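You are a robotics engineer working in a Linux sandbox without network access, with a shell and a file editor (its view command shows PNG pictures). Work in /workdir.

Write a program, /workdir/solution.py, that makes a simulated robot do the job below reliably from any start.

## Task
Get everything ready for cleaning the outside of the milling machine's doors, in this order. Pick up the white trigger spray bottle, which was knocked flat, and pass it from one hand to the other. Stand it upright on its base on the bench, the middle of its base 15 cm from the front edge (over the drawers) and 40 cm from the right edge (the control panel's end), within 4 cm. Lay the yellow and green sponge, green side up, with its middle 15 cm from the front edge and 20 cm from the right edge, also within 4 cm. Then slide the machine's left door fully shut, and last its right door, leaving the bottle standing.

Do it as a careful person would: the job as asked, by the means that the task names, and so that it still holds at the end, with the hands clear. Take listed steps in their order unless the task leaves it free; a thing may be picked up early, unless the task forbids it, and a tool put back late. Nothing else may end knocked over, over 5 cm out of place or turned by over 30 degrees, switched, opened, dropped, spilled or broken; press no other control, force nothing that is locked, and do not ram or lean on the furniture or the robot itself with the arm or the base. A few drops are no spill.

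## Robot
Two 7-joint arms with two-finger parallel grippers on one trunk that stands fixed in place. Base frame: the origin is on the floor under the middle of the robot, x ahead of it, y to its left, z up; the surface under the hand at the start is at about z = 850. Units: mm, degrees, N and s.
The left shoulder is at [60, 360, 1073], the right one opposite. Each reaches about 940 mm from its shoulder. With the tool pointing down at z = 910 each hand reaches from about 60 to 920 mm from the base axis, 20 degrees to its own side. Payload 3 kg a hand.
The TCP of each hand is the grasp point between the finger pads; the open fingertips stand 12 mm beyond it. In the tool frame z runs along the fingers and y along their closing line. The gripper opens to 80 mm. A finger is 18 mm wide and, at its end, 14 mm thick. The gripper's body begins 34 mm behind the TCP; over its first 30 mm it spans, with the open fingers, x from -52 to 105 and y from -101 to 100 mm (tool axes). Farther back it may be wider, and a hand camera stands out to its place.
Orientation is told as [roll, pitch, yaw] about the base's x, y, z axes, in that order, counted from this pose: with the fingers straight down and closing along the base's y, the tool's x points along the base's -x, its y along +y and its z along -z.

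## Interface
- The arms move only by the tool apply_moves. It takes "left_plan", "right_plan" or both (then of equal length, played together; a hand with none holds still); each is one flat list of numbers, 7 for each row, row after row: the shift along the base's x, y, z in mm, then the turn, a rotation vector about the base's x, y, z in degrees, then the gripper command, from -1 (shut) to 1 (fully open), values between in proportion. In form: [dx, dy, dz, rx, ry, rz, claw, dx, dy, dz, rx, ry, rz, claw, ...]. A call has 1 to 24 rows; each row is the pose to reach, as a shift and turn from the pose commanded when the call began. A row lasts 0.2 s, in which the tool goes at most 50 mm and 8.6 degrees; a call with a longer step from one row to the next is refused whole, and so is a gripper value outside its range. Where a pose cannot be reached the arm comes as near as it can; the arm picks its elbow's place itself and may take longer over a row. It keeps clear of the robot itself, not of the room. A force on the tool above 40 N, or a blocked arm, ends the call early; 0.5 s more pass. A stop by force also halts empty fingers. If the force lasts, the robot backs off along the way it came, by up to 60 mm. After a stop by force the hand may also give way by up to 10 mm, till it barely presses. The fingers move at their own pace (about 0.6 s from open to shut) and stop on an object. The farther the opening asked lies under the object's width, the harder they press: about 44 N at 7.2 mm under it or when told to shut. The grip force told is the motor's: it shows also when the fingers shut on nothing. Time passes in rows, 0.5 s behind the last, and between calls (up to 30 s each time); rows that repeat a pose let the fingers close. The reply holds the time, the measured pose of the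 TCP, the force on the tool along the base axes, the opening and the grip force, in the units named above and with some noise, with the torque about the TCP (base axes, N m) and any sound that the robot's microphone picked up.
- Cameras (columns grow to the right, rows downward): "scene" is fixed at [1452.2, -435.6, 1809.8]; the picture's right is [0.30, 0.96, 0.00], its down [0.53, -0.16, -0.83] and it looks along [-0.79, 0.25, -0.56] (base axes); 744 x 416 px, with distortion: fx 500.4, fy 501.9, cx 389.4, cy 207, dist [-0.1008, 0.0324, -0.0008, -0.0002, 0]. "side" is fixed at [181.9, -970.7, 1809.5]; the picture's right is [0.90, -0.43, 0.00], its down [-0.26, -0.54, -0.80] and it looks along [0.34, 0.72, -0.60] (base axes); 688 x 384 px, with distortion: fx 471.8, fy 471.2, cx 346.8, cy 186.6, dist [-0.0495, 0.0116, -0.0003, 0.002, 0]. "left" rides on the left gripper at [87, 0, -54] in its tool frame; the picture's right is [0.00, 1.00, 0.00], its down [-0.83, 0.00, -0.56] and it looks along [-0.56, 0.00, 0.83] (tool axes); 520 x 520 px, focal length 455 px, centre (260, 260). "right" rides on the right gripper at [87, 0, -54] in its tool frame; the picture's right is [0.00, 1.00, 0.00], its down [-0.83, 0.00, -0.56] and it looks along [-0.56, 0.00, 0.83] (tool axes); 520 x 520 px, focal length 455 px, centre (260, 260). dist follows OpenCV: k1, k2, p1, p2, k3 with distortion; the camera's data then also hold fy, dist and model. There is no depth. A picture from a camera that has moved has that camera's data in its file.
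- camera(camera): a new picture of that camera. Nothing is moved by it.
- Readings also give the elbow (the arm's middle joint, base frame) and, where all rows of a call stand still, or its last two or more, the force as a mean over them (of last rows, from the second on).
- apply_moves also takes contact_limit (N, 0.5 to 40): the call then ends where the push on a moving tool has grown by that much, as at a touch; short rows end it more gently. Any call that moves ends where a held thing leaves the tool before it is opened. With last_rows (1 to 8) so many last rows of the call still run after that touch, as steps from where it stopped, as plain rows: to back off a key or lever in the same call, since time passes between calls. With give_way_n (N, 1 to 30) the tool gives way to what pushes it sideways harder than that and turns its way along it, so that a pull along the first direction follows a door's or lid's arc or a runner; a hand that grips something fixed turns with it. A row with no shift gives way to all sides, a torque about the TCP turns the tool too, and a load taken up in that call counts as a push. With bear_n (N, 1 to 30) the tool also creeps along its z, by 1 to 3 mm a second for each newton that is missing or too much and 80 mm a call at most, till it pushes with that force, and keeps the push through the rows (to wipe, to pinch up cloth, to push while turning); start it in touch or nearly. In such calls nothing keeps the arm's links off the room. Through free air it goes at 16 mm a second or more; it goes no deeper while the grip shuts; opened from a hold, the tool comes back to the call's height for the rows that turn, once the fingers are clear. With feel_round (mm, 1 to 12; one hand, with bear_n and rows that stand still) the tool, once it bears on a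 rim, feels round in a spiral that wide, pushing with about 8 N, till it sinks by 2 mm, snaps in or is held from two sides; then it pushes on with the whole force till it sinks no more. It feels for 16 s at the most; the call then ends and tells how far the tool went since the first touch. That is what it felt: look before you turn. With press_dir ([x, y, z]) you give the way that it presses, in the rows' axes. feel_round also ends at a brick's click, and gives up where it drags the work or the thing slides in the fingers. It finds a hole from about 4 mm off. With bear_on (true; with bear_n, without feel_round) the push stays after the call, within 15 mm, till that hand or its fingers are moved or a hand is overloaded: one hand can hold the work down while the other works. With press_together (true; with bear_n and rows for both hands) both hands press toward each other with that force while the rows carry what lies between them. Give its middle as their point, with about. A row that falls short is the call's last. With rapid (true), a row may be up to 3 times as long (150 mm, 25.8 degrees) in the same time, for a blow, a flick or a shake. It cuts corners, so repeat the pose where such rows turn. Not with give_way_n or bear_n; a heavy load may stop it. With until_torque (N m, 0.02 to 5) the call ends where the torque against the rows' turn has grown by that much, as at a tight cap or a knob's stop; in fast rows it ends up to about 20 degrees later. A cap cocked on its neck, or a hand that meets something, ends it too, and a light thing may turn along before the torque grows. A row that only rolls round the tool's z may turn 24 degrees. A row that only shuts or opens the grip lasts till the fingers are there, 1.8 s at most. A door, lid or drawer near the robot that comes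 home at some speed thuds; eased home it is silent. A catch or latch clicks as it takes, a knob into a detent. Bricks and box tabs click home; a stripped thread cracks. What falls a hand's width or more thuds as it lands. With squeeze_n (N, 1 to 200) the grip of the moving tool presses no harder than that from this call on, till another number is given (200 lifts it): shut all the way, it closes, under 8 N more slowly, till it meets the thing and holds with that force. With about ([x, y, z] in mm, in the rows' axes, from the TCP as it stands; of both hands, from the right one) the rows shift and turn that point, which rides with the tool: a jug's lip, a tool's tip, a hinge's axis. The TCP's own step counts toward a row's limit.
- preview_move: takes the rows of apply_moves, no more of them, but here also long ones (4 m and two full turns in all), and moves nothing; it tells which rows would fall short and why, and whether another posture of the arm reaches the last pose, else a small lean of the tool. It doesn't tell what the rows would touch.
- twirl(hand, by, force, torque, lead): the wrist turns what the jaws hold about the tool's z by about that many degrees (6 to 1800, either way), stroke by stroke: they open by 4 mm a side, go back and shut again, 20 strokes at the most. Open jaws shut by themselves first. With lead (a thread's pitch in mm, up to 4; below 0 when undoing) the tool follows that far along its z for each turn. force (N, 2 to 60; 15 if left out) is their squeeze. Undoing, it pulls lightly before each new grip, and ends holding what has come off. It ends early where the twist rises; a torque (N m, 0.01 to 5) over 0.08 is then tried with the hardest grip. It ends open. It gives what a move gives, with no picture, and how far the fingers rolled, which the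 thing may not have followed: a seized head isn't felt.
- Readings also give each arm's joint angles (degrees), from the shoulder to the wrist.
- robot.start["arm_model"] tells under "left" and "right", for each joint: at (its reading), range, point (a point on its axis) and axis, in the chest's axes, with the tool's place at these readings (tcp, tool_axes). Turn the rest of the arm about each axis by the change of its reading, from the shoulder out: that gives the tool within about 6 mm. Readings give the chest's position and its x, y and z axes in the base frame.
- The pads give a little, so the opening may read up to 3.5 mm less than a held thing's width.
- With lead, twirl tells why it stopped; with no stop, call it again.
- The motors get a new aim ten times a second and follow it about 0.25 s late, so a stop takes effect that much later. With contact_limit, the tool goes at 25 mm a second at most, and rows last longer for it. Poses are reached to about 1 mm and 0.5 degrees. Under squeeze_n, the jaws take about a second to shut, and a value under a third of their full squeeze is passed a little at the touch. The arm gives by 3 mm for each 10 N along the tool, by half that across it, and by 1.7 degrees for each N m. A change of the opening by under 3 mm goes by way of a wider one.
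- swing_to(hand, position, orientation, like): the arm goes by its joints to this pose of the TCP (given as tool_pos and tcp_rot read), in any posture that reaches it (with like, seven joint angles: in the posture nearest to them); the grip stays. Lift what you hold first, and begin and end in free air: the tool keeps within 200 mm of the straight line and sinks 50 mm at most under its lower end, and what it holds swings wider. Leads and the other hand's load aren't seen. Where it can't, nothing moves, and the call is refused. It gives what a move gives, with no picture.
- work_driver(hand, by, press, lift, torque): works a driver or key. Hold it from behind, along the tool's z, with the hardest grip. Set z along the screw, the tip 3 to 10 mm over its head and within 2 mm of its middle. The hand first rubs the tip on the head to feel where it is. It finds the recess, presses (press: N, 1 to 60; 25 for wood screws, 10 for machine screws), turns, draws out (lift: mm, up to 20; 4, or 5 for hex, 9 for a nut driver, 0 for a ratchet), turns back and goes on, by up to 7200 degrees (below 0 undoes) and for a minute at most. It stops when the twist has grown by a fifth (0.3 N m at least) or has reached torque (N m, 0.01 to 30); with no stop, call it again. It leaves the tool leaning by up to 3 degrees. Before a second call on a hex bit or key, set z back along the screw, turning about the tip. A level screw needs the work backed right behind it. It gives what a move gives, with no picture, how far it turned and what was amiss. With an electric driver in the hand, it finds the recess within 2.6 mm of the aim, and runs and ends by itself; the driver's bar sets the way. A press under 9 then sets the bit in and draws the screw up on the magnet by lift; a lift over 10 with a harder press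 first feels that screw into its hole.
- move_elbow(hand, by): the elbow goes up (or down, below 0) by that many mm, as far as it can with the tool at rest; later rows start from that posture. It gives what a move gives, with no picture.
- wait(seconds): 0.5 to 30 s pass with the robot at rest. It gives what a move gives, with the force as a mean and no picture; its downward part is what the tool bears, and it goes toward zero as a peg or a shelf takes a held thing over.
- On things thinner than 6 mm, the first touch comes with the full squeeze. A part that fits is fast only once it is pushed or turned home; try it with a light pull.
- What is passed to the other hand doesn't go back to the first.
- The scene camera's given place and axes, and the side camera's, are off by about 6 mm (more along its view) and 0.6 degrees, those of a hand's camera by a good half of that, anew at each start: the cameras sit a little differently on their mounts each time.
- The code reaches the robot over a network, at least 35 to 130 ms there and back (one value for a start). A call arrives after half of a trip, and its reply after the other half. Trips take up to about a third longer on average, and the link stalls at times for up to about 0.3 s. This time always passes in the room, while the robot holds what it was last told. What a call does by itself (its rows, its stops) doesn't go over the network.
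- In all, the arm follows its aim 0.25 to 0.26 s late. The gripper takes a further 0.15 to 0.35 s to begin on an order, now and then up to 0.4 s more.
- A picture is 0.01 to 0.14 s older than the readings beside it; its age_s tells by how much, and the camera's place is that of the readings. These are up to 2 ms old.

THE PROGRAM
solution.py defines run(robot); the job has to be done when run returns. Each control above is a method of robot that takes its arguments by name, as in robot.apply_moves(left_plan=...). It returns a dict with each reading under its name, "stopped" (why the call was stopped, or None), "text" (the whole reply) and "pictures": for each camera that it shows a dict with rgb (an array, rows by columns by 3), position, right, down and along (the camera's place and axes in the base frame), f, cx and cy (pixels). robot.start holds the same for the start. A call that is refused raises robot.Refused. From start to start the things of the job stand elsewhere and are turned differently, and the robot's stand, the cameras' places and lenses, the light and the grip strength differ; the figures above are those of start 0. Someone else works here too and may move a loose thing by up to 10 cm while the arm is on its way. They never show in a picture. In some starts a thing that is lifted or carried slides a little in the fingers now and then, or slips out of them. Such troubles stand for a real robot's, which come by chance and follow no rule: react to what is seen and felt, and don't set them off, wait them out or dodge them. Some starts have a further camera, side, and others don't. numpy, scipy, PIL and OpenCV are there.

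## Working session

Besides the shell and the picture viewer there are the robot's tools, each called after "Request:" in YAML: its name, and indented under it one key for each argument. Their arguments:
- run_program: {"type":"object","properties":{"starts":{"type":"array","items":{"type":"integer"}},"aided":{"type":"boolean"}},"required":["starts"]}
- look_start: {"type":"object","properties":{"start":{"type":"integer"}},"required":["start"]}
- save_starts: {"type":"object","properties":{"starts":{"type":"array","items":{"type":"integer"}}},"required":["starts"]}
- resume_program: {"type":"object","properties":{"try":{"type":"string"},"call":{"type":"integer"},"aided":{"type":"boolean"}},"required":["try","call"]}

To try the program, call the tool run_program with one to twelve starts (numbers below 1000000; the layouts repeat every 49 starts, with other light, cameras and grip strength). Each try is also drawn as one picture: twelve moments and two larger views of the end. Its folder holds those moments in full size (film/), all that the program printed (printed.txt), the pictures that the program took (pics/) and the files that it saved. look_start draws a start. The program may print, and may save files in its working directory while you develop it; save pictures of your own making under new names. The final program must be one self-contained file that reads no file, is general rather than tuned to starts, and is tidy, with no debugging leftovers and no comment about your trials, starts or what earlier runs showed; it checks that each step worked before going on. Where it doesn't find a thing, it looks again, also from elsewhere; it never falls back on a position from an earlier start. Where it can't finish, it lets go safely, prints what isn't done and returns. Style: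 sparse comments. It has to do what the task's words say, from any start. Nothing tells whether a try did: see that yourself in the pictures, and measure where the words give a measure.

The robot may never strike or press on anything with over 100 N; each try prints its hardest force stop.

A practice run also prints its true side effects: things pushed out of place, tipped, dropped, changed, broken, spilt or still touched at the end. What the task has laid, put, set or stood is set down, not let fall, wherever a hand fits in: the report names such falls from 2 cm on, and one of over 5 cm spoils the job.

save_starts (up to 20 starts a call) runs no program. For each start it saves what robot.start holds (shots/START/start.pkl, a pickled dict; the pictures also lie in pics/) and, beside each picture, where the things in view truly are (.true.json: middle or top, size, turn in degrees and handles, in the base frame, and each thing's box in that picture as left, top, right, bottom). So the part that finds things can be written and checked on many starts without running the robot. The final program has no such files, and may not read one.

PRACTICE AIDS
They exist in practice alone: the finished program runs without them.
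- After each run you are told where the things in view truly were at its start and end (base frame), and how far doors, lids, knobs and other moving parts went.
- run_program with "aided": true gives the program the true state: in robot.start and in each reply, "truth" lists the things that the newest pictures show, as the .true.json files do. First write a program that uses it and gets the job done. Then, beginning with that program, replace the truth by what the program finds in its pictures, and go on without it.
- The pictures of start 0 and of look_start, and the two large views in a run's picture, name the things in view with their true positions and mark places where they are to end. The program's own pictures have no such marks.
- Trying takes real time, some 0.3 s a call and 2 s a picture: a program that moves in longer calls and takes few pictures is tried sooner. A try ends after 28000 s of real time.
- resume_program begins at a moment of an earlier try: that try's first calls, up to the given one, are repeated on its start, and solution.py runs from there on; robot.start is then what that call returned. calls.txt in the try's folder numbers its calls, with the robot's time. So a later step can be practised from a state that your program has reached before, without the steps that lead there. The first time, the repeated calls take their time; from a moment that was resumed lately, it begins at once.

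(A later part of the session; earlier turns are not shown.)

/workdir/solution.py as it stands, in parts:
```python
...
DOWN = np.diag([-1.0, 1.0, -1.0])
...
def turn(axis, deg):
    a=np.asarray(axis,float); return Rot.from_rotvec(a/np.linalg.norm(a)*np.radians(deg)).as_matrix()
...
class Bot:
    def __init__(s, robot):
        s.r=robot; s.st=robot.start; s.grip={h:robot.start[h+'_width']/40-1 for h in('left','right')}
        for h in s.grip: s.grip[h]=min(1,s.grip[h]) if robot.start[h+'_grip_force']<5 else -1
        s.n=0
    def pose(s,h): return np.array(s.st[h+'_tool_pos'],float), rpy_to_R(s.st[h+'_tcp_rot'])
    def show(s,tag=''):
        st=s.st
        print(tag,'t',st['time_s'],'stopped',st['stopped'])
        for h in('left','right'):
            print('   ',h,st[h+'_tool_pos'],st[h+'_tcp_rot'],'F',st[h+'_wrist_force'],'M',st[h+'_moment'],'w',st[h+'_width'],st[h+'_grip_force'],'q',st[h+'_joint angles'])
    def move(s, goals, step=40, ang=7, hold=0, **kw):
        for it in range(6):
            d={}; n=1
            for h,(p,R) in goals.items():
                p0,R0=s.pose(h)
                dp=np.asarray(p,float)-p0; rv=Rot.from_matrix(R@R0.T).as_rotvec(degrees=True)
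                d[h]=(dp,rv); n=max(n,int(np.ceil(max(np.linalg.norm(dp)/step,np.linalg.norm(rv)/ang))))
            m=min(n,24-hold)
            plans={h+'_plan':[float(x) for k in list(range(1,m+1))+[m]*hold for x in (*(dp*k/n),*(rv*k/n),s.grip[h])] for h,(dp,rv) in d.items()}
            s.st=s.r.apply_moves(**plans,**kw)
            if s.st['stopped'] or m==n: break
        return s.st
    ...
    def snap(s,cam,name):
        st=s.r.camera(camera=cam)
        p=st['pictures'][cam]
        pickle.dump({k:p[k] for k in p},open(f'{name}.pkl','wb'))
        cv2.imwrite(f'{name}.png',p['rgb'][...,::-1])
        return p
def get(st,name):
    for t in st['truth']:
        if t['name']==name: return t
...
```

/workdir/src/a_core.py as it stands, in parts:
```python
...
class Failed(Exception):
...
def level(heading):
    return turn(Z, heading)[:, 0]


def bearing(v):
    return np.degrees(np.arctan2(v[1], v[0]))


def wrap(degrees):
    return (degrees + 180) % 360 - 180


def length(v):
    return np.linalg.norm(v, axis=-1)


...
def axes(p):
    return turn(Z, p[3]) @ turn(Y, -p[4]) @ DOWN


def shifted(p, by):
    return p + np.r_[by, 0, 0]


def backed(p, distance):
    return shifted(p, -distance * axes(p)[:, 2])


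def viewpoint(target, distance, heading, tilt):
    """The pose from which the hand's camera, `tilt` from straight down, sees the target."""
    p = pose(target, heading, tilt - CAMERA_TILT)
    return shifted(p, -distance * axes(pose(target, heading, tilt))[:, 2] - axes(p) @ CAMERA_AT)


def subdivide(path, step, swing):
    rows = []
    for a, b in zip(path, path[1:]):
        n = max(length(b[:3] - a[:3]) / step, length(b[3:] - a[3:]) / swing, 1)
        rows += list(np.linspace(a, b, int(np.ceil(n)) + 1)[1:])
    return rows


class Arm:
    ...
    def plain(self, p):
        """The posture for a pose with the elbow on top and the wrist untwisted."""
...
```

View /workdir/dev/m1.png

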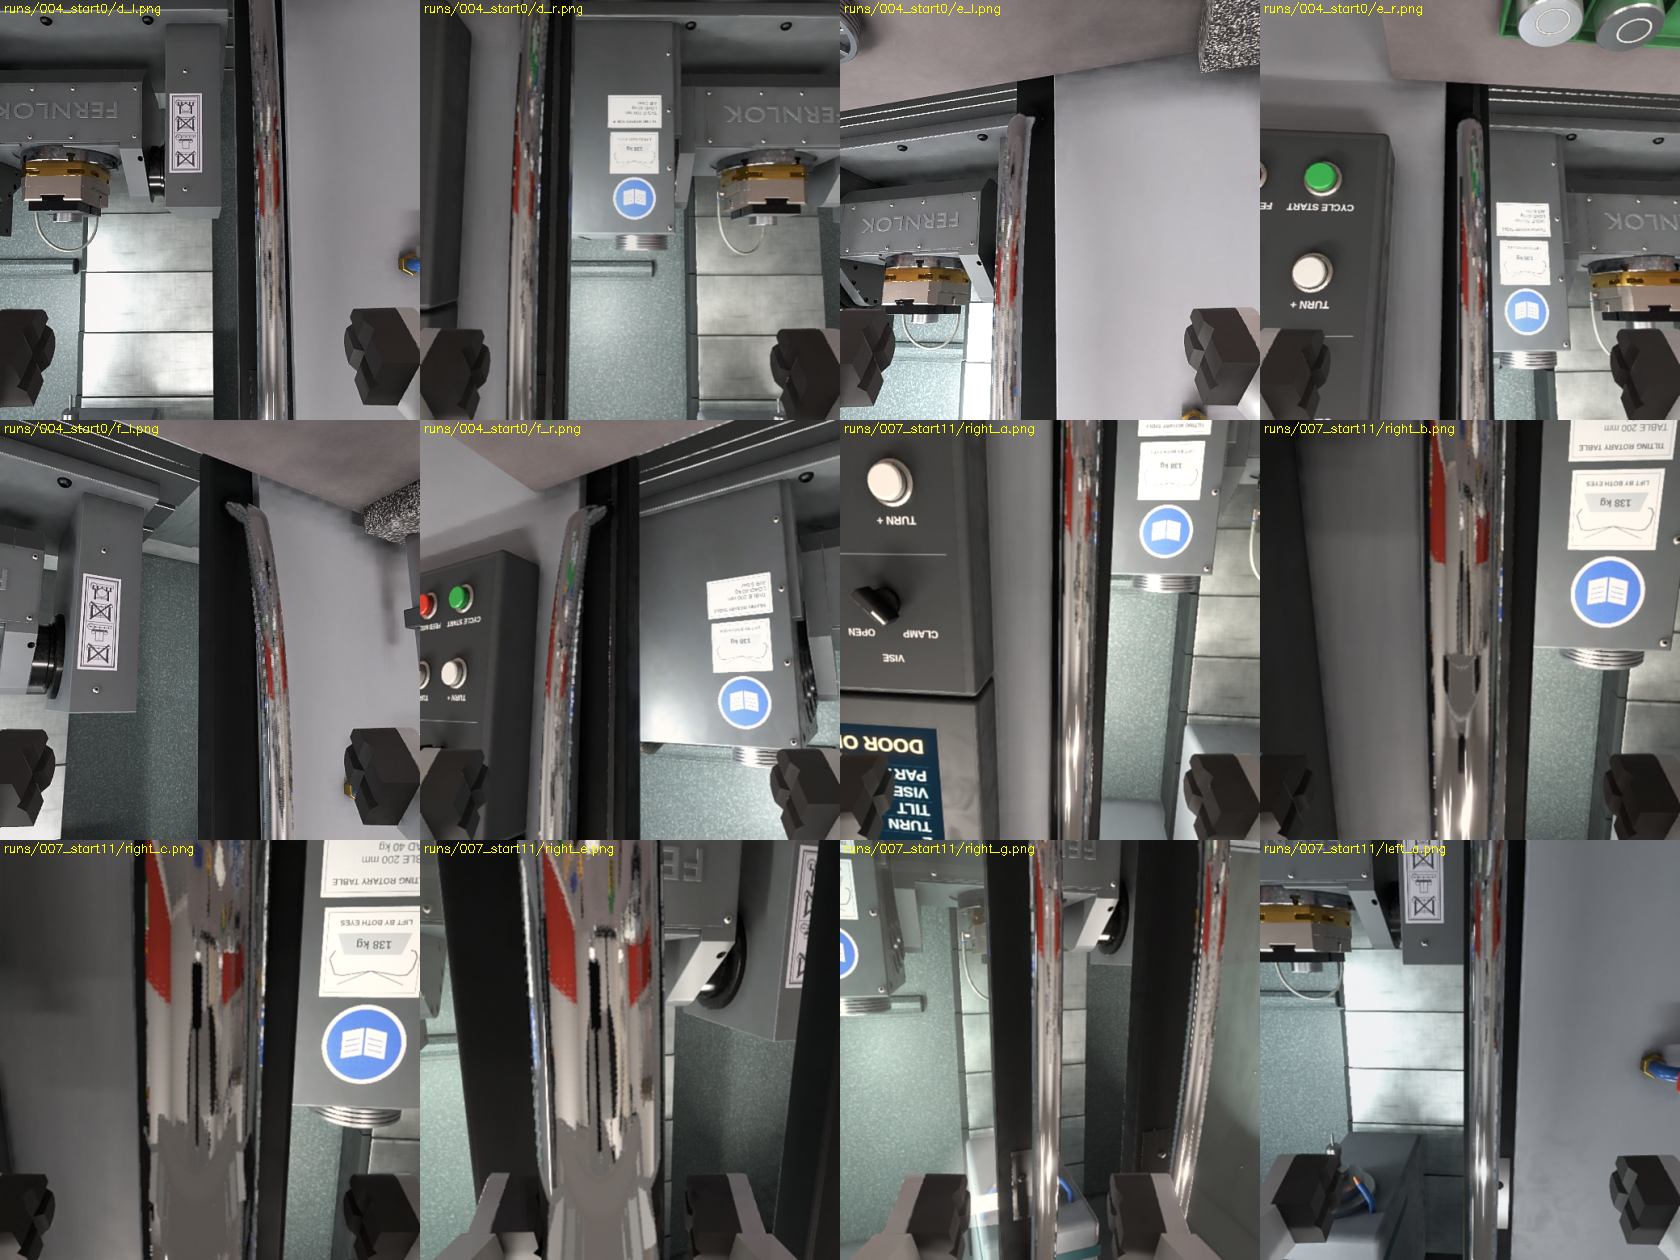

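```bash
cd /workdir; cat > src/c_hand.py <<'EOF'
class Link:
    """The robot and its latest readings."""

    def __init__(self, robot):
        self.robot, self.state, self.heard = robot, robot.start, ""

    def call(self, name, **arguments):
        self.state = getattr(self.robot, name)(**arguments)
        self.heard += "".join(line for line in self.state["text"].splitlines() if "heard" in line)
        return self.state


class Hand:
    def __init__(self, link, side):
        self.link, self.side, self.arm = link, side, Arm(link.state, side)
        self.outward = 1 if side == "left" else -1
        self.opening, self.heading, self.mount = 80.0, 0.0, np.zeros(6)

    def read(self, name):
        return np.array(self.link.state[f"{self.side}_{name}"], float)

    def tool(self):
        return Rotation.from_euler("xyz", self.read("tcp_rot"), degrees=True).as_matrix() @ DOWN

    def here(self):
        tool = self.tool()
        self.heading += wrap(bearing(tool[:, 1]) - 90 - self.heading)
        pitch = np.degrees(np.arctan2(tool[:, 2] @ level(self.heading), -tool[2, 2]))
        return pose(self.read("tool_pos"), self.heading, pitch)

    def azimuth(self, point):
        return bearing(point[:3] - self.arm.shoulder)

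    def within_turn(self, heading, point):
        """The same heading, counted from the middle of the wrist's range at that point."""
        middle = self.azimuth(point) - 45 * self.outward
        return middle + wrap(heading - middle)

    def holds(self):
        return self.read("width") > 17 and self.read("grip_force") > 2

    def send(self, rows, **options):
        plan = [float(v) for row in rows for v in (*row, self.opening / 40 - 1)]
        return self.link.call("apply_moves", **{f"{self.side}_plan": plan}, **options)

    def set_opening(self, opening):
        self.opening = opening
        self.send([np.zeros(6)] * 5)

    def glide(self, *path, step=45, swing=7, **options):
        """Moves through the poses and tells whether it got there without a stop."""
        todo = subdivide([self.here(), *path], step, swing)
        while todo:
            part, todo = todo[:20], todo[20:]
            point, tool = self.read("tool_pos"), self.tool()
            rows = [np.r_[p[:3] - point, Rotation.from_matrix(axes(p) @ tool.T).as_rotvec(degrees=True)]
                    for p in part]
            stopped = self.send(subdivide([np.zeros(6), *rows], 49, 8.4)[:24], **options)["stopped"]
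            self.heading = part[0 if stopped else -1][3]
            if stopped:
                return False
        return True

    def reach(self, p):
        if not self.glide(p):
            return False
        return length(self.here()[:3] - p[:3]) < 1.5 or self.glide(p)

    def rate(self, path, cloud=None):
        return self.arm.rate(path, self.arm.plain(path[0]), cloud)[0]

    def travel(self, p, cloud=None):
        """Goes to a pose through free air and arrives in the plain posture."""
        start, posture = self.here(), self.arm.plain(p)
        for height in (BENCH_Z + 130, BENCH_Z + 280, BENCH_Z + 400):
            ends = [shifted(end, max(height - end[2], 0) * Z) for end in (start, p)]
            room, q = self.arm.rate([start, *ends, p], self.read("joint angles"), cloud)
            if room > 15 and np.abs(q - posture).max() < 25:
                self.glide(*ends, p)
                break
        else:
            self.glide(ends[0])
            angles = Rotation.from_matrix(axes(p) @ DOWN).as_euler("xyz", degrees=True)
            try:
                self.link.call("swing_to", hand=self.side, position=ends[1][:3].tolist(),
                               orientation=angles.tolist(), like=self.arm.plain(ends[1]).tolist())
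                self.heading = p[3]
            except self.link.robot.Refused:
                self.glide(ends[1])
            self.glide(p)
        return length(self.here()[:3] - p[:3]) < 15

    def picture(self):
        self.send([np.zeros(6)])
        picture = self.link.call("camera", camera=self.side)["pictures"][self.side]
        return View(picture, self.read("tool_pos"), self.tool(), self.read("width"), self.mount)


EOF
cat > src/b_vision.py <<'EOF'
Place = namedtuple("Place", "origin axes")


class View:
    def __init__(self, picture, tcp, tool, width, mount):
        self.picture, self.tcp, self.tool, self.width = picture, tcp, tool, width


EOF
cat > src/d_job.py <<'EOF'
BOTTLE_GOAL, SPONGE_GOAL, SPONGE_WAITS = (150, 400), (150, 200), (175, 90)
NECK, HEAD = 192, 254
CARRY = 40

# The neck's height over the bench, the hand's pitch and its shift toward the base, as the bottle rises.
RAISING = [(78, 0, -3), (121, 15, 0), (156, 30, 10), (181, 45, 25), (205, 62, 40), (NECK + CARRY + 5, 80, 40)]


class Job:
    def __init__(self, robot):
        self.link = Link(robot)
        self.left, self.right = Hand(self.link, "left"), Hand(self.link, "right")
        self.bench = self.bottle = self.sponge = self.cloud = None
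        self.passed = False

    def spot(self, from_front, from_right, height=0):
        return self.bench.origin + self.bench.axes @ (from_front, from_right, height)

    def facing(self, heading):
        return bearing(self.bench.axes[:, 0]) + heading

    def look(self, hand, target, distance, heading, tilt):
        hand.travel(viewpoint(target, distance, hand.within_turn(heading, target), tilt), self.cloud)
        return hand.picture()

    def rest(self, hand):
        hand.travel(pose((420, 390 * hand.outward, BENCH_Z + 420), 0, 0), self.cloud)

    def survey(self):
        views = {}
        for hand, target in ((self.left, (480, 280, BENCH_Z)), (self.right, (420, -390, BENCH_Z))):
            views[hand] = [hand.picture()]
            for distance, heading, tilt in ((470, -30, 22), (470, 55, 20), (520, 0, 4)):
                views[hand].append(self.look(hand, np.array(target), distance, -heading * hand.outward, tilt))
        self.bench = self.find_bench(views)

    # The sponge

    def sponge_grasp(self, hand):
        centre = self.sponge.origin + 27 * Z
        heading = bearing(self.sponge.axes[:, 0])
        middle = hand.azimuth(centre) - 45 * hand.outward
        return pose(centre, middle + wrap(2 * (heading - middle)) / 2, 0)

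    def hover_over_sponge(self, hand):
        for _ in range(5):
            grasp = self.sponge_grasp(hand)
            hand.travel(backed(grasp, 85), self.cloud)
            self.see_sponge(hand, [hand.picture()])
            seen = self.sponge_grasp(hand)
            if length(seen[:3] - grasp[:3]) < 8 and abs(seen[3] - grasp[3]) < 8:
                return seen
        raise Failed("the sponge could not be seen steadily")

    def move_sponge(self, hand, target, via, tolerance):
        for _ in range(6):
            grasp = self.hover_over_sponge(hand)
            if length((self.sponge.origin - target)[:2]) < tolerance:
                return
            hand.reach(backed(grasp, 35))
            if not hand.glide(grasp, contact_limit=6) and hand.here()[2] > grasp[2] + 7:
                hand.glide(backed(grasp, 85))
                continue
            hand.set_opening(30)
            heading = self.facing(-90 * hand.outward)
            stops = [pose((*point[:2], grasp[2] + CARRY), heading, 0) for point in (*via, target)]
            for p in [backed(grasp, CARRY), *stops]:
                if not (hand.holds() and hand.glide(p, step=30)):
                    break
            if hand.holds():
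                hand.glide(backed(hand.here(), 12 - CARRY))
                hand.glide(backed(hand.here(), -25), step=3, contact_limit=3)
                self.sponge = Place(np.r_[hand.here()[:2], BENCH_Z], turn(Z, hand.heading))
            hand.set_opening(80)
            hand.glide(backed(hand.here(), 60))
        raise Failed("the sponge could not be put in its place")

    def clear_sponge(self):
        self.search_sponge(self.right)
        self.move_sponge(self.right, self.spot(*SPONGE_WAITS), [self.spot(200, 380), self.spot(205, 200)], 45)

    def lay_sponge(self):
        self.move_sponge(self.right, self.spot(*SPONGE_GOAL), [], 15)

    # The bottle

    def neck_grasp(self, hand):
        origin, (_, face, axis) = self.bottle.origin, self.bottle.axes.T
        neck = origin + NECK * axis
        return pose(neck, hand.within_turn(bearing(axis), neck), 0)

    def take_by_neck(self, hand):
        hand.set_opening(56)
        for _ in range(5):
            grasp = self.neck_grasp(hand)
            views = [self.look(hand, self.bottle.origin + 140 * self.bottle.axes[:, 2], 380, grasp[3], 8)]
            hand.travel(backed(grasp, 95))
            self.see_bottle(hand, views + [hand.picture()])
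            seen = self.neck_grasp(hand)
            if length(seen[:3] - grasp[:3]) < 12 and abs(seen[3] - grasp[3]) < 8:
                break
        else:
            raise Failed("the bottle could not be seen steadily")
        hand.reach(backed(seen, 40))
        if hand.glide(seen, contact_limit=8):
            hand.set_opening(0)
        return hand.holds()

    def raise_bottle(self, hand):
        grasp = hand.here()
        for height, pitch, shift in RAISING:
            point = np.r_[grasp[:2], BENCH_Z + height] - shift * level(grasp[3])
            if not (hand.glide(pose(point, grasp[3], pitch), step=15, swing=5) and hand.holds()):
                return False
        return True

    def carry_bottle(self, hand, point):
        heading, start = self.facing(-90 * hand.outward), hand.here()
        end = pose(point + (NECK + CARRY) * Z, heading, 90)
        tipped = backed(end, 120) + (0, 0, 0, 0, 8)
        first = pose(start[:3] + 0.15 * (end - start)[:3], (start[3] + heading) / 2, 88)
        return all(hand.glide(p, step=20, swing=5) and hand.holds() for p in (first, tipped, end))

    def pass_bottle(self):
        giver, taker = self.left, self.right
        self.link.call("wait", seconds=0.6)
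        neck = giver.here()
        head = pose(neck[:3] + (HEAD - NECK) * Z, self.facing(0), 0)
        taker.set_opening(52)
        taker.travel(backed(head, 70))
        taker.picture()
        taker.reach(backed(head, 40))
        if giver.holds() and taker.glide(head, contact_limit=6):
            taker.set_opening(0)
        if not taker.holds():
            taker.set_opening(52)
            taker.glide(backed(head, 120))
            return False
        giver.set_opening(42)
        self.passed = True
        giver.glide(backed(neck, 110), step=20)
        return taker.holds()

    def lower_bottle(self, hand, grip_height):
        over = pose(self.spot(*BOTTLE_GOAL, grip_height + CARRY), *hand.here()[3:])
        if hand.glide(over, step=15) and hand.holds():
            hand.glide(shifted(over, (18 - CARRY) * Z), step=10)
            hand.glide(shifted(over, -(CARRY + 15) * Z), step=3, contact_limit=4)
        hand.set_opening(60)
        hand.glide(backed(hand.here(), 110), step=20)

    def stand_bottle(self):
        self.rest(self.right)
        self.search_bottle(self.left)
        for _ in range(5):
            if (self.take_by_neck(self.left) and self.raise_bottle(self.left)
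                    and self.carry_bottle(self.left, self.spot(BOTTLE_GOAL[0], BOTTLE_GOAL[1] + 50))
                    and self.pass_bottle()):
                self.lower_bottle(self.right, HEAD)
                break
            self.left.set_opening(56)
            self.left.glide(backed(self.left.here(), 110))
            self.search_bottle(self.left)
        self.right.set_opening(80)
        goal = self.spot(*BOTTLE_GOAL)
        self.bottle = Place(goal, turn(Z, self.facing(180)))
        self.cloud = bottle_cloud(self.bottle)
        self.left.glide(shifted(self.left.here(), (0, 150, 100)) - (0, 0, 0, 0, 45))
        self.left.set_opening(80)
        self.rest(self.left)
        views = [self.look(self.right, goal + 150 * Z, 400, heading, 40) for heading in (70, 115)]
        self.see_bottle(self.right, views)

    # The doors

    def at_handle(self, hand, bar, short=0):
        """The pose with the bar between the fingers: high where the arm has reach to spare."""
        far = length(bar - hand.arm.shoulder[:2])
        heading = hand.azimuth(np.r_[bar, 0])
        height, pitch = np.interp(far, (890, 950), (330, 255)), np.interp(far - short, (700, 800, 910, 950), (55, 73, 73, 69))
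        return pose(np.r_[bar, BENCH_Z + height] - (3 + short) * level(heading), heading, pitch)

    def shut_door(self, hand):
        bar = self.find_handle(hand)
        way = -hand.outward * self.bench.axes[:2, 1]
        hand.set_opening(66)
        hand.travel(self.at_handle(hand, bar, 110), self.cloud)
        hand.picture()
        hand.reach(self.at_handle(hand, bar, 45))
        hand.glide(self.at_handle(hand, bar), contact_limit=8)
        hand.set_opening(34)
        self.link.heard = ""
        for travel in range(40, 440, 40):
            moved = hand.glide(self.at_handle(hand, bar + travel * way), step=5, contact_limit=18)
            if not moved or "click" in self.link.heard:
                break
        hand.set_opening(50)
        hand.glide(shifted(hand.here(), -110 * level(hand.heading)) - (0, 0, -40, 0, 12))
        hand.picture()
        hand.set_opening(80)
        self.rest(hand)

    def work(self):
        self.survey()
        self.clear_sponge()
        self.stand_bottle()
        self.lay_sponge()
        self.rest(self.right)
        self.shut_door(self.left)
        self.shut_door(self.right)


def run(robot):
    Job(robot).work()
EOF
cat > dev/log.py <<'EOF'


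# ---- practice overlay: logging
import pickle, sys, traceback
_log = open("log.txt", "w")
_n = [0]
def _truth(state, name):
    for t in state.get("truth") or []:
        if t["name"] == name: return t
_I = lambda v: [int(round(x)) for x in v]
def note(*a):
    print(*a, file=_log); _log.flush()
_call = Link.call
def _logged(self, name, **kw):
    st = _call(self, name, **kw); _n[0] += 1
    f = sys._getframe(1); names = []
    while f and len(names) < 5:
        if f.f_code.co_name not in ("send", "<genexpr>", "<listcomp>", "_pic"): names.append(f.f_code.co_name)
        f = f.f_back
    side = kw.get("hand") or kw.get("camera") or ("left" if "left_plan" in kw else "right")
    b, s = _truth(st, "spray bottle"), _truth(st, "sponge")
    d = [_truth(st, x + " sliding door") for x in ("left", "right")]
    note(_n[0], st["time_s"], name[:5], "<".join(names[:3]), side[0], _I(st[side + "_tool_pos"]), "F", _I(st[side + "_wrist_force"]), "w", st[side + "_width"], int(st[side + "_grip_force"]),
         "q", _I(st[side + "_joint angles"]), *(("B", _I(b["centre"]), b["yaw"], b.get("tilt")) if b else ()), *(("S", _I(s["centre"])) if s else ()), *[x["now"] for x in d if x],
         (st["stopped"] or "")[:110], *[l[:110] for l in st["text"].splitlines() if "heard" in l or "short" in l])
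    return st
Link.call = _logged
_picture = Hand.picture
def _pic(self):
    v = _picture(self); st = self.link.state
    who = sys._getframe(1)
    while who.f_code.co_name in ("look", "<listcomp>"): who = who.f_back
    p = dict(st["pictures"][self.side]); p["rgb"] = cv2.imencode(".png", p["rgb"])[1]
    pickle.dump(dict(picture=p, tcp=self.read("tool_pos"), tool=self.tool(), width=self.read("width"), truth=st.get("truth"), mount=self.mount.copy()),
                open(f"v{_n[0]:03d}_{self.side}_{who.f_code.co_name}.pkl", "wb"))
    return v
Hand.picture = _pic
EOF
cat > dev/truth.py <<'EOF'


# ---- practice overlay: truth in place of vision
def _ring(a,b,h,n=16,e=2.6):
    t=np.linspace(0,2*np.pi,n,endpoint=False); c,s=np.cos(t),np.sin(t)
    return np.c_[a*np.sign(c)*abs(c)**(2/e),b*np.sign(s)*abs(s)**(2/e),np.full(n,h)]
_cloud=np.vstack([_ring(55,29,h) for h in(0,30,55,80,110)]+[_ring(42,24,135),_ring(28,19,160),_ring(16,16,190,8),_ring(17,17,220,8)]+[[[u,n,h]] for u in(59,30,0,-25,-47) for n in(-13,13) for h in(235,270)])
def bottle_cloud(p): return p.origin+_cloud@p.axes.T
def _T(self,name):
    self.known=getattr(self,'known',{})
    t=_truth(self.link.state,name) or self.known.get(name) or _truth(self.link.robot.start,name); self.known[name]=t
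    return t
def _bench(self,views): return Place(np.array(_T(self,'loading bench')['top'])-(305,625,0),np.eye(3))
def _sponge(self,hand,views=None):
    t=_T(self,'sponge'); c=np.array(t['corners']); e=c[1]-c[0]
    if length(e[:2])<75: e=c[2]-c[1]
    self.sponge=Place(np.r_[t['centre'][:2],BENCH_Z],turn(Z,bearing(e)))
def _bottle(self,hand,views=None):
    t=_T(self,'spray bottle'); a=level(t['yaw']-90) if t['tilt']>45 else Z; u=level(t['yaw']+180)
    self.bottle=Place(np.array(t['centre'])-135*a-2*u+Z,np.c_[u,np.cross(a,u),a])
def _ss(self,hand):
    self.look(hand,self.spot(220,600),520,20,4); _sponge(self,hand)
def _sb(self,hand):
    self.look(hand,self.spot(200,850),520,-40,4); _bottle(self,hand)
def _handle(self,hand):
    t=self.spot(650,480+385*hand.outward,290)
    for h in(-22,22,0): self.look(hand,t,360,h,86)
    return np.array(_T(self,hand.side+' sliding door')['handles'][0][:2])
Job.find_bench=_bench; Job.see_sponge=_sponge; Job.see_bottle=_bottle; Job.search_sponge=_ss; Job.search_bottle=_sb; Job.find_handle=_handle
EOF
cat src/[a-d]_*.py dev/log.py dev/truth.py > solution.py; python3 -c "import solution"
```

```text
(no output)
```

Request:
run_program:
  starts: [11]
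  aided: true

```text
start 11: the program crashed; ended at 1 s after 2 calls; force stops 0; side effects: none; picture: runs/009_start11/film.png
truly, at the start (base frame, mm): spray bottle middle [463.0, 311.0, 877.0], turned -51.0 degrees; loading bench top [585.0, 75.0, 850.0], turned -90.0 degrees; sponge middle [502.0, 26.0, 866.0]; left sliding door middle [1019.0, 491.0, 1372.0], slid to 353.0 (shut 0.0, open 353.0); right sliding door middle [1019.0, -627.0, 1372.0], slid to 353.0 (shut 0.0, open 353.0)
truly, at the end (base frame, mm): spray bottle middle [463.0, 311.0, 877.0], turned -51.0 degrees; loading bench top [585.0, 75.0, 850.0], turned -90.0 degrees; sponge middle [502.0, 26.0, 866.0]; left sliding door middle [1019.0, 491.0, 1372.0], slid to 353.0 (shut 0.0, open 353.0); right sliding door middle [1019.0, -627.0, 1372.0], slid to 353.0 (shut 0.0, open 353.0)
truly, parts that move: left sliding door slides from 0 (shut) to 353 (open) mm: 353 at the start, 353 to 353 on the way, 353 at the end; right sliding door slides from 0 (shut) to 353 (open) mm: 353 at the start, 353 to 353 on the way, 353 at the end
Traceback (most recent call last):
  File "solution.py", line 476, in run
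    Job(robot).work()
    ~~~~~~~~~~~~~~~^^
  File "solution.py", line 466, in work
    self.survey()
    ~~~~~~~~~~~^^
  File "solution.py", line 294, in survey
    views[hand] = [hand.picture()]
                   ~~~~~~~~~~~~^^
  File "solution.py", line 506, in _pic
    v = _picture(self); st = self.link.state
  File "solution.py", line 259, in picture
    picture = self.link.call("camera", camera=self.side)["pictures"][self.side]
              ~~~~~~~~~~~~~~^^^^^^^^^^^^^^^^^^^^^^^^^^^^
  File "solution.py", line 499, in _logged
    note(_n[0], st["time_s"], name[:5], "<".join(names[:3]), side[0], _I(st[side + "_tool_pos"]), "F", _I(st[side + "_wrist_force"]), "w", st[side + "_width"], int(st[side + "_grip_force"]),
                ~~^^^^^^^^^^
KeyError: 'time_s'
```

```bash
cd /workdir; python3 - <<'EOF'
import re
p='src/c_hand.py'; s=open(p).read()
s=s.replace("self.state = getattr(self.robot, name)(**arguments)","self.state = {**self.state, **getattr(self.robot, name)(**arguments)}")
open(p,'w').write(s)
EOF
cat src/[a-d]_*.py dev/log.py dev/truth.py > solution.py
```

```text
(no output)
```

Request:
run_program:
  starts: [11]
  aided: true

```text
start 11: the program ran to its end; ended at 338 s after 238 calls; force stops 0; side effects: none; picture: runs/010_start11/film.png
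truly, at the start (base frame, mm): spray bottle middle [463.0, 311.0, 877.0], turned -51.0 degrees; loading bench top [585.0, 75.0, 850.0], turned -90.0 degrees; sponge middle [502.0, 26.0, 866.0]; left sliding door middle [1019.0, 491.0, 1372.0], slid to 353.0 (shut 0.0, open 353.0); right sliding door middle [1019.0, -627.0, 1372.0], slid to 353.0 (shut 0.0, open 353.0)
truly, at the end (base frame, mm): spray bottle middle [432.0, -151.0, 985.0], turned 0.0 degrees; loading bench top [585.0, 75.0, 850.0], turned -90.0 degrees; sponge middle [433.0, -353.0, 866.0]; left sliding door middle [1019.0, 158.0, 1372.0], slid to 20.0 (shut 0.0, open 353.0); right sliding door middle [1019.0, -274.0, 1372.0], slid to -0.0 (shut 0.0, open 353.0); spray bottle trigger middle [395.0, -151.0, 1075.0], turned to -0.0 degrees (shut 0.0, open 20.0); inspection stamp middle [575.0, -300.0, 885.0], turned -85.0 degrees; chuck lever middle [589.0, 251.0, 896.0], turned to 90.2 degrees (shut 0.0, open 100.0); left chuck jaw middle [668.0, 348.0, 911.0], slid to 7.9 (shut 0.0, open 10.0); ink pad middle [575.0, -410.0, 856.0], turned -93.0 degrees
truly, parts that move: left sliding door slides from 0 (shut) to 353 (open) mm: 353 at the start, 20 to 353 on the way, 20 at the end; right sliding door slides from 0 (shut) to 353 (open) mm: 353 at the start, -0 to 353 on the way, -0 at the end; spray bottle trigger turns from 0 (shut) to 20 (open) degrees: -0 at the start, -0 to -0 on the way, -0 at the end; chuck lever turns from 0 (shut) to 100 (open) degrees: 90.2 at the start, 90.2 to 90.2 on the way, 90.2 at the end; right chuck jaw slides from 0 (shut) to 10 (open) mm: 7.9 at the start, 7.9 to 7.9 on the way, 7.9 at the end; left chuck jaw slides from 0 (shut) to 10 (open) mm: 7.9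 at the start, 7.9 to 7.9 on the way, 7.9 at the end; rear chuck jaw slides from 0 (shut) to 10 (open) mm: 7.9 at the start, 7.9 to 7.9 on the way, 7.9 at the end; clamp drawer slides from 0 (shut) to 380 (open) mm: 0 at the start, 0 to 0 on the way, 0 at the end
```

```bash
cd /workdir; grep -n "shut_door" runs/010_start11/log.txt | cut -d: -f2- | sed 's/ B \[.*\] [-0-9.]* [0-9]* / /; s/ S \[[^]]*\]//' | cut -c1-260 | head -40
```

```text
180 241.8 apply set_opening<shut_door<work l [668, 315, 1200] F [0, 0, 0] w 66.1 0 q [12, -10, -11, 132, -25, 7, 24] 353.0 353.0 
181 243.6 apply glide<travel<shut_door l [817, 320, 1180] F [0, 0, -1] w 66.1 0 q [5, 18, -7, 108, -23, -12, 23] 353.0 353.0 
182 244.4 apply picture<shut_door<work l [817, 320, 1180] F [0, 0, -1] w 66.1 0 q [5, 18, -7, 108, -23, -12, 23] 353.0 353.0 
183 244.4 camer picture<shut_door<work l [817, 320, 1180] F [0, 0, -1] w 66.1 0 q [5, 18, -7, 108, -23, -12, 23] 353.0 353.0 
184 245.7 apply glide<reach<shut_door l [878, 316, 1180] F [0, 0, -1] w 66.1 0 q [8, 31, -11, 92, -19, -17, 22] 353.0 353.0 
185 246.5 apply glide<reach<shut_door l [881, 316, 1180] F [-1, 0, 0] w 66.1 0 q [9, 32, -11, 92, -19, -17, 22] 353.0 353.0 
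186 248.8 apply glide<shut_door<work l [925, 313, 1179] F [0, -1, 0] w 66.1 0 q [4, 40, -5, 77, -20, -11, 21] 353.0 353.0 
187 250.8 apply set_opening<shut_door<work l [926, 313, 1180] F [1, 0, 1] w 34.0 0 q [2, 40, -3, 77, -21, -11, 21] 353.0 353.0 
188 253.2 apply glide<shut_door<work l [925, 279, 1180] F [2, 11, -1] w 35.6 6 q [6, 40, -5, 76, -20, -10, 21] 322.1 353.0 
189 255.8 apply glide<shut_door<work l [925, 233, 1180] F [-1, 11, -2] w 35.8 5 q [7, 42, -3, 74, -20, -10, 21] 275.7 353.0 
190 258.0 apply glide<shut_door<work l [925, 194, 1181] F [0, 10, 0] w 35.3 4 q [8, 43, 0, 71, -20, -8, 19] 236.1 353.0 
191 260.2 apply glide<shut_door<work l [925, 154, 1180] F [3, 10, 4] w 35.3 5 q [11, 45, -1, 68, -20, -7, 19] 196.4 353.0 
192 262.6 apply glide<shut_door<work l [926, 115, 1164] F [3, 11, 4] w 35.8 5 q [13, 49, 1, 64, -20, -6, 18] 157.3 353.0 
193 265.0 apply glide<shut_door<work l [926, 72, 1151] F [4, 10, 5] w 36.0 5 q [16, 53, 0, 58, -19, -5, 18] 115.0 353.0 
194 267.4 apply glide<shut_door<work l [925, 35, 1133] F [6, 10, 5] w 36.0 5 q [16, 58, 6, 51, -20, -1, 14] 76.3 353.0 
195 269.8 apply glide<shut_door<work l [926, -6, 1115] F [6, 10, 6] w 35.6 6 q [18, 67, 10, 37, -18, 7, 10] 35.4 353.0 
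196 271.2 apply glide<shut_door<work l [925, -16, 1111] F [9, 12, 5] w 36.0 7 q [21, 74, 7, 25, -11, 11, 4] 25.1 353.0  left hand out of reach, approached as far as the arm can: row 4 (row 4: the arm is stretched; short by 6.0 mm 
197 272.2 apply glide<shut_door<work l [924, -20, 1109] F [9, 12, 2] w 36.0 7 q [22, 73, 4, 27, -8, 10, 4] 20.0 353.0  left hand out of reach, approached as far as the arm can: row 2 (row 2: the arm is stretched; short by 6.0 mm 
198 275.0 apply set_opening<shut_door<work l [924, -19, 1110] F [1, 1, 0] w 50.2 0 q [22, 73, 4, 27, -7, 10, 3] 20.0 353.0 
199 276.7 apply glide<shut_door<work l [820, 15, 1146] F [0, 0, 0] w 50.2 0 q [13, 33, 12, 86, -25, 5, 20] 20.0 353.0 
200 277.5 apply picture<shut_door<work l [820, 16, 1147] F [0, 1, -1] w 50.2 0 q [13, 33, 12, 86, -25, 5, 19] 20.0 353.0 
201 277.5 camer picture<shut_door<work l [820, 16, 1147] F [0, 1, -1] w 50.2 0 q [13, 33, 12, 86, -25, 5, 19] 20.0 353.0 
202 279.6 apply set_opening<shut_door<work l [820, 16, 1147] F [0, 0, 0] w 80.0 0 q [13, 33, 12, 86, -25, 5, 19] 20.0 353.0 
213 295.1 apply set_opening<shut_door<work r [668, -455, 1199] F [0, 0, 0] w 65.9 0 q [0, -9, -6, 130, 30, 8, -34] 20.0 353.0 
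214 297.5 apply glide<travel<shut_door r [815, -443, 1179] F [0, 0, -1] w 65.9 0 q [-10, 19, 7, 108, 20, -13, -20] 20.0 353.0 
215 298.3 apply picture<shut_door<work r [815, -442, 1179] F [0, 0, 1] w 65.9 0 q [-10, 19, 7, 108, 20, -13, -20] 20.0 353.0 
216 298.3 camer picture<shut_door<work r [815, -442, 1179] F [0, 0, 1] w 65.9 0 q [-10, 19, 7, 108, 20, -13, -20] 20.0 353.0 
217 299.4 apply glide<reach<shut_door r [880, -450, 1182] F [0, 0, 0] w 65.9 0 q [-10, 32, 8, 91, 17, -16, -20] 20.0 353.0 
218 300.3 apply glide<reach<shut_door r [880, -448, 1179] F [0, 0, 0] w 65.9 0 q [-12, 32, 11, 91, 16, -17, -19] 20.0 353.0 
219 302.9 apply glide<shut_door<work r [926, -452, 1180] F [1, 0, -1] w 65.9 0 q [-5, 41, 2, 76, 18, -10, -18] 20.0 353.0 
220 304.9 apply set_opening<shut_door<work r [925, -452, 1180] F [0, 0, 1] w 34.0 0 q [-5, 41, 2, 76, 18, -10, -18] 20.0 353.0 
221 307.1 apply glide<shut_door<work r [924, -421, 1180] F [0, -10, 1] w 35.6 4 q [-3, 40, 3, 78, 18, -11, -18] 20.0 323.4 
222 309.6 apply glide<shut_door<work r [925, -376, 1180] F [-4, -12, -1] w 35.8 5 q [0, 40, 2, 78, 18, -11, -18] 20.0 278.8 
223 312.1 apply glide<shut_door<work r [925, -332, 1180] F [-2, -9, 0] w 35.4 5 q [2, 40, 4, 78, 17, -11, -18] 20.0 234.3 
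224 314.2 apply glide<shut_door<work r [925, -295, 1180] F [-3, -10, 0] w 35.2 5 q [4, 40, 3, 77, 17, -10, -18] 20.0 196.7 
225 316.6 apply glide<shut_door<work r [925, -255, 1180] F [-2, -11, 1] w 35.5 4 q [8, 41, 2, 76, 17, -10, -17] 20.0 157.1 
226 319.0 apply glide<shut_door<work r [926, -214, 1180] F [-2, -10, 2] w 35.3 5 q [10, 42, 2, 73, 16, -9, -17] 20.0 116.1 
227 321.4 apply glide<shut_door<work r [926, -174, 1180] F [0, -11, 1] w 35.6 5 q [14, 44, 0, 70, 16, -7, -15] 20.0 76.2 
228 323.9 apply glide<shut_door<work r [926, -135, 1173] F [6, -9, 3] w 35.6 5 q [16, 47, 0, 66, 15, -7, -15] 20.0 36.3 
229 326.3 apply glide<shut_door<work r [926, -98, 1160] F [3, -14, 5] w 36.0 6 q [19, 50, -1, 62, 15, -6, -14] 20.0 -0.0  heard: click
```

View /workdir/runs/010_start11/film.png

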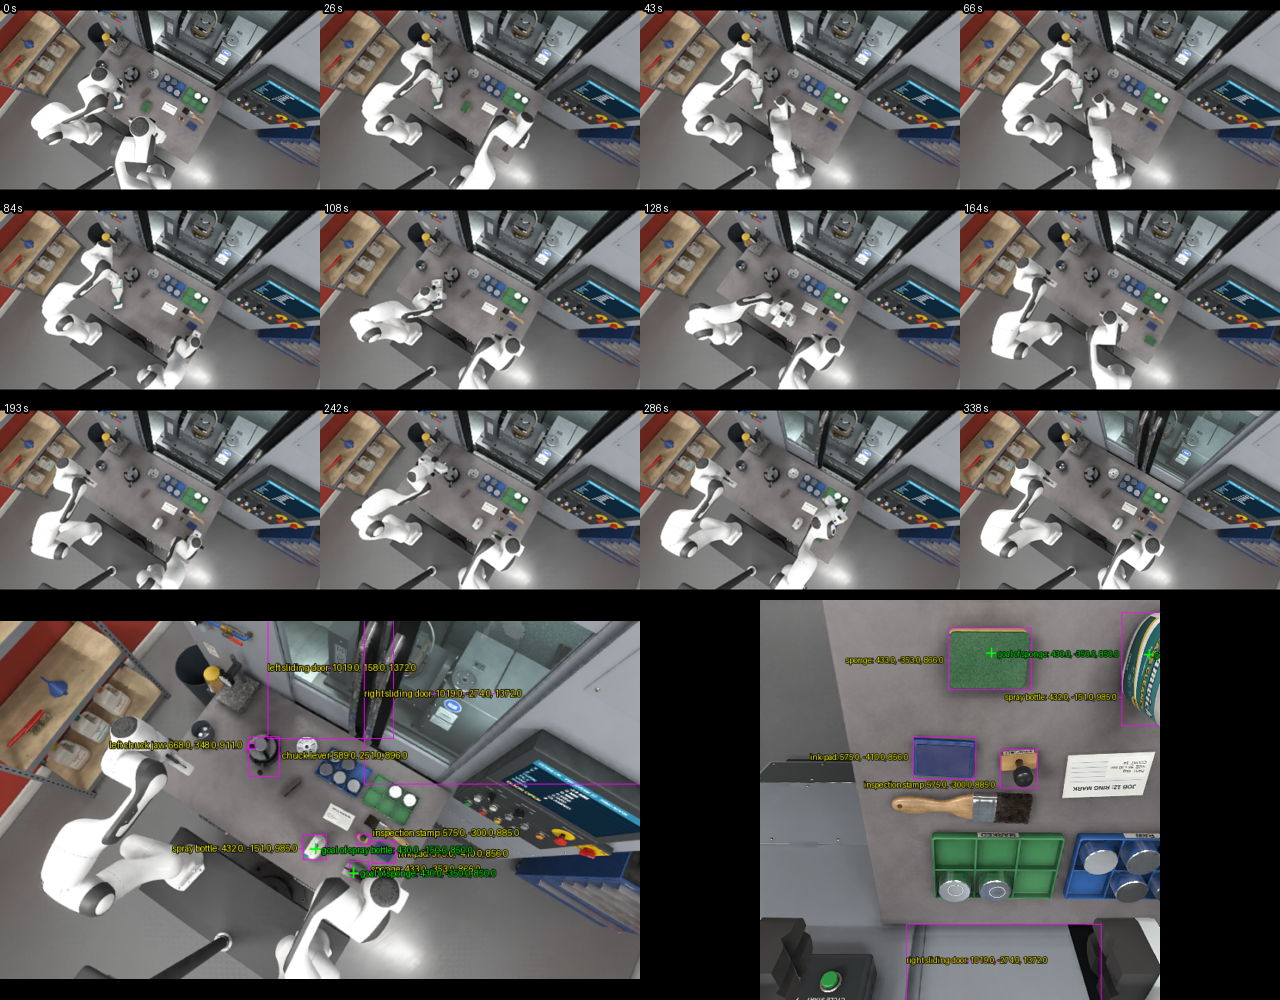

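```bash
cd /workdir; cat src/[a-d]_*.py dev/log.py > solution.py; cat >> solution.py <<'EOF'
def run(robot):
    j=Job(robot); h=j.left; h.opening=34
    for y in (-10,-18,-26,-32,-38,-42,-46,-50):
        bar=np.array([928.,y]); far=length(bar-h.arm.shoulder[:2]); hd=h.azimuth(np.r_[bar,0])
        r=min(far-3,942)
        h.glide(pose(np.r_[h.arm.shoulder[:2]+r*level(hd)[:2],1100],hd,68.5),step=4,contact_limit=18)
    print(open('log.txt').read()[-2200:])
EOF
```

```text
(no output)
```

Request:
resume_program:
  try: "runs/010_start11"
  call: 195
  aided: true

```text
start 11: the program ran to its end; ended at 283 s after 8 calls; force stops 0; side effects: left door is still touched; spray was dropped, not set down; spray bottle was let fall 22 cm into its place; picture: runs/011_start11/film.png
truly, at the start (base frame, mm): spray bottle middle [463.0, 311.0, 877.0], turned -51.0 degrees; loading bench top [585.0, 75.0, 850.0], turned -90.0 degrees; sponge middle [502.0, 26.0, 866.0]; left sliding door middle [1019.0, 491.0, 1372.0], slid to 353.0 (shut 0.0, open 353.0); right sliding door middle [1019.0, -627.0, 1372.0], slid to 353.0 (shut 0.0, open 353.0)
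truly, at the end (base frame, mm): spray bottle middle [538.0, -62.0, 878.0], turned 28.0 degrees; loading bench top [585.0, 75.0, 850.0], turned -90.0 degrees; sponge middle [373.0, -367.0, 866.0]; left sliding door middle [1019.0, 138.0, 1372.0], slid to -0.0 (shut 0.0, open 353.0); right sliding door middle [1019.0, -627.0, 1372.0], slid to 353.0 (shut 0.0, open 353.0); round aluminium slug middle [832.0, -70.0, 870.0], turned 110.0 degrees; round aluminium slug middle [832.0, 4.0, 870.0], turned 60.0 degrees; blue parts tray middle [795.0, -70.0, 859.0], turned -90.0 degrees; round aluminium slug middle [758.0, -70.0, 870.0], turned -40.0 degrees; round aluminium slug middle [758.0, 4.0, 870.0], turned -90.0 degrees; round aluminium slug middle [758.0, -144.0, 870.0], turned 10.0 degrees; spoked aluminium wheel middle [805.0, 140.0, 864.0], turned -80.0 degrees; ring-marked aluminium slug middle [832.0, -320.0, 870.0], turned -90.0 degrees; green parts tray middle [795.0, -320.0, 859.0], turned -90.0 degrees; front vise jaw middle [1307.0, -55.0, 1136.0], slid to -0.2 (shut -1.0, open 4.0); job card middle [619.0, -167.0, 851.0], turned -87.0 degrees
truly, parts that move: left sliding door slides from 0 (shut) to 353 (open) mm: 353 at the start, 0 to 353 on the way, -0 at the end; right sliding door slides from 0 (shut) to 353 (open) mm: 353 at the start, 353 to 353 on the way, 353 at the end; spray bottle trigger turns from 0 (shut) to 20 (open) degrees: -0 at the start, -0 to -0 on the way, -0 at the end; chuck lever turns from 0 (shut) to 100 (open) degrees: 90.2 at the start, 90.2 to 90.2 on the way, 90.2 at the end; right chuck jaw slides from 0 (shut) to 10 (open) mm: 7.9 at the start, 7.9 to 7.9 on the way, 7.9 at the end; left chuck jaw slides from 0 (shut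) to 10 (open) mm: 7.9 at the start, 7.9 to 7.9 on the way, 7.9 at the end; rear chuck jaw slides from 0 (shut) to 10 (open) mm: 7.9 at the start, 7.9 to 7.9 on the way, 7.9 at the end; clamp drawer slides from 0 (shut) to 380 (open) mm: 0 at the start, 0 to 0 on the way, 0 at the end
1 275.6 apply glide<run<<module> l [926, -8, 1100] F [7, 11, 4] w 36.0 6 q [19, 68, 8, 36, -15, 7, 9] B [538, -62, 878] 28.0 91 S [373, -367, 866] 32.7 353.0 
2 276.6 apply glide<run<<module> l [924, -15, 1099] F [9, 12, 3] w 36.0 7 q [20, 70, 8, 35, -15, 8, 8] B [538, -62, 878] 28.0 91 S [373, -367, 866] 25.7 353.0 
3 277.8 apply glide<run<<module> l [921, -23, 1098] F [11, 11, 2] w 36.1 7 q [20, 70, 8, 34, -15, 8, 8] B [538, -62, 878] 28.0 91 S [373, -367, 866] 15.9 353.0 
4 278.8 apply glide<run<<module> l [919, -27, 1098] F [8, 11, -2] w 36.1 6 q [21, 70, 8, 34, -15, 8, 8] B [538, -62, 878] 28.0 91 S [373, -367, 866] 10.6 353.0 
5 280.0 apply glide<run<<module> l [915, -36, 1100] F [7, 8, -1] w 35.7 5 q [21, 70, 8, 35, -15, 8, 8] B [538, -62, 878] 28.0 91 S [373, -367, 866] 0.0 353.0  heard: click
6 280.8 apply glide<run<<module> l [915, -36, 1100] F [5, 8, -2] w 35.4 4 q [21, 69, 8, 35, -16, 8, 8] B [538, -62, 878] 28.0 91 S [373, -367, 866] -0.0 353.0 
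7 281.6 apply glide<run<<module> l [914, -36, 1100] F [6, 11, -2] w 35.8 6 q [21, 69, 8, 36, -16, 7, 8] B [538, -62, 878] 28.0 91 S [373, -367, 866] -0.0 353.0 
8 283.1 apply glide<run<<module> l [915, -37, 1101] F [14, 19, 0] w 37.2 10 q [21, 70, 8, 34, -15, 8, 8] B [538, -62, 878] 28.0 91 S [373, -367, 866] -0.0 353.0
```

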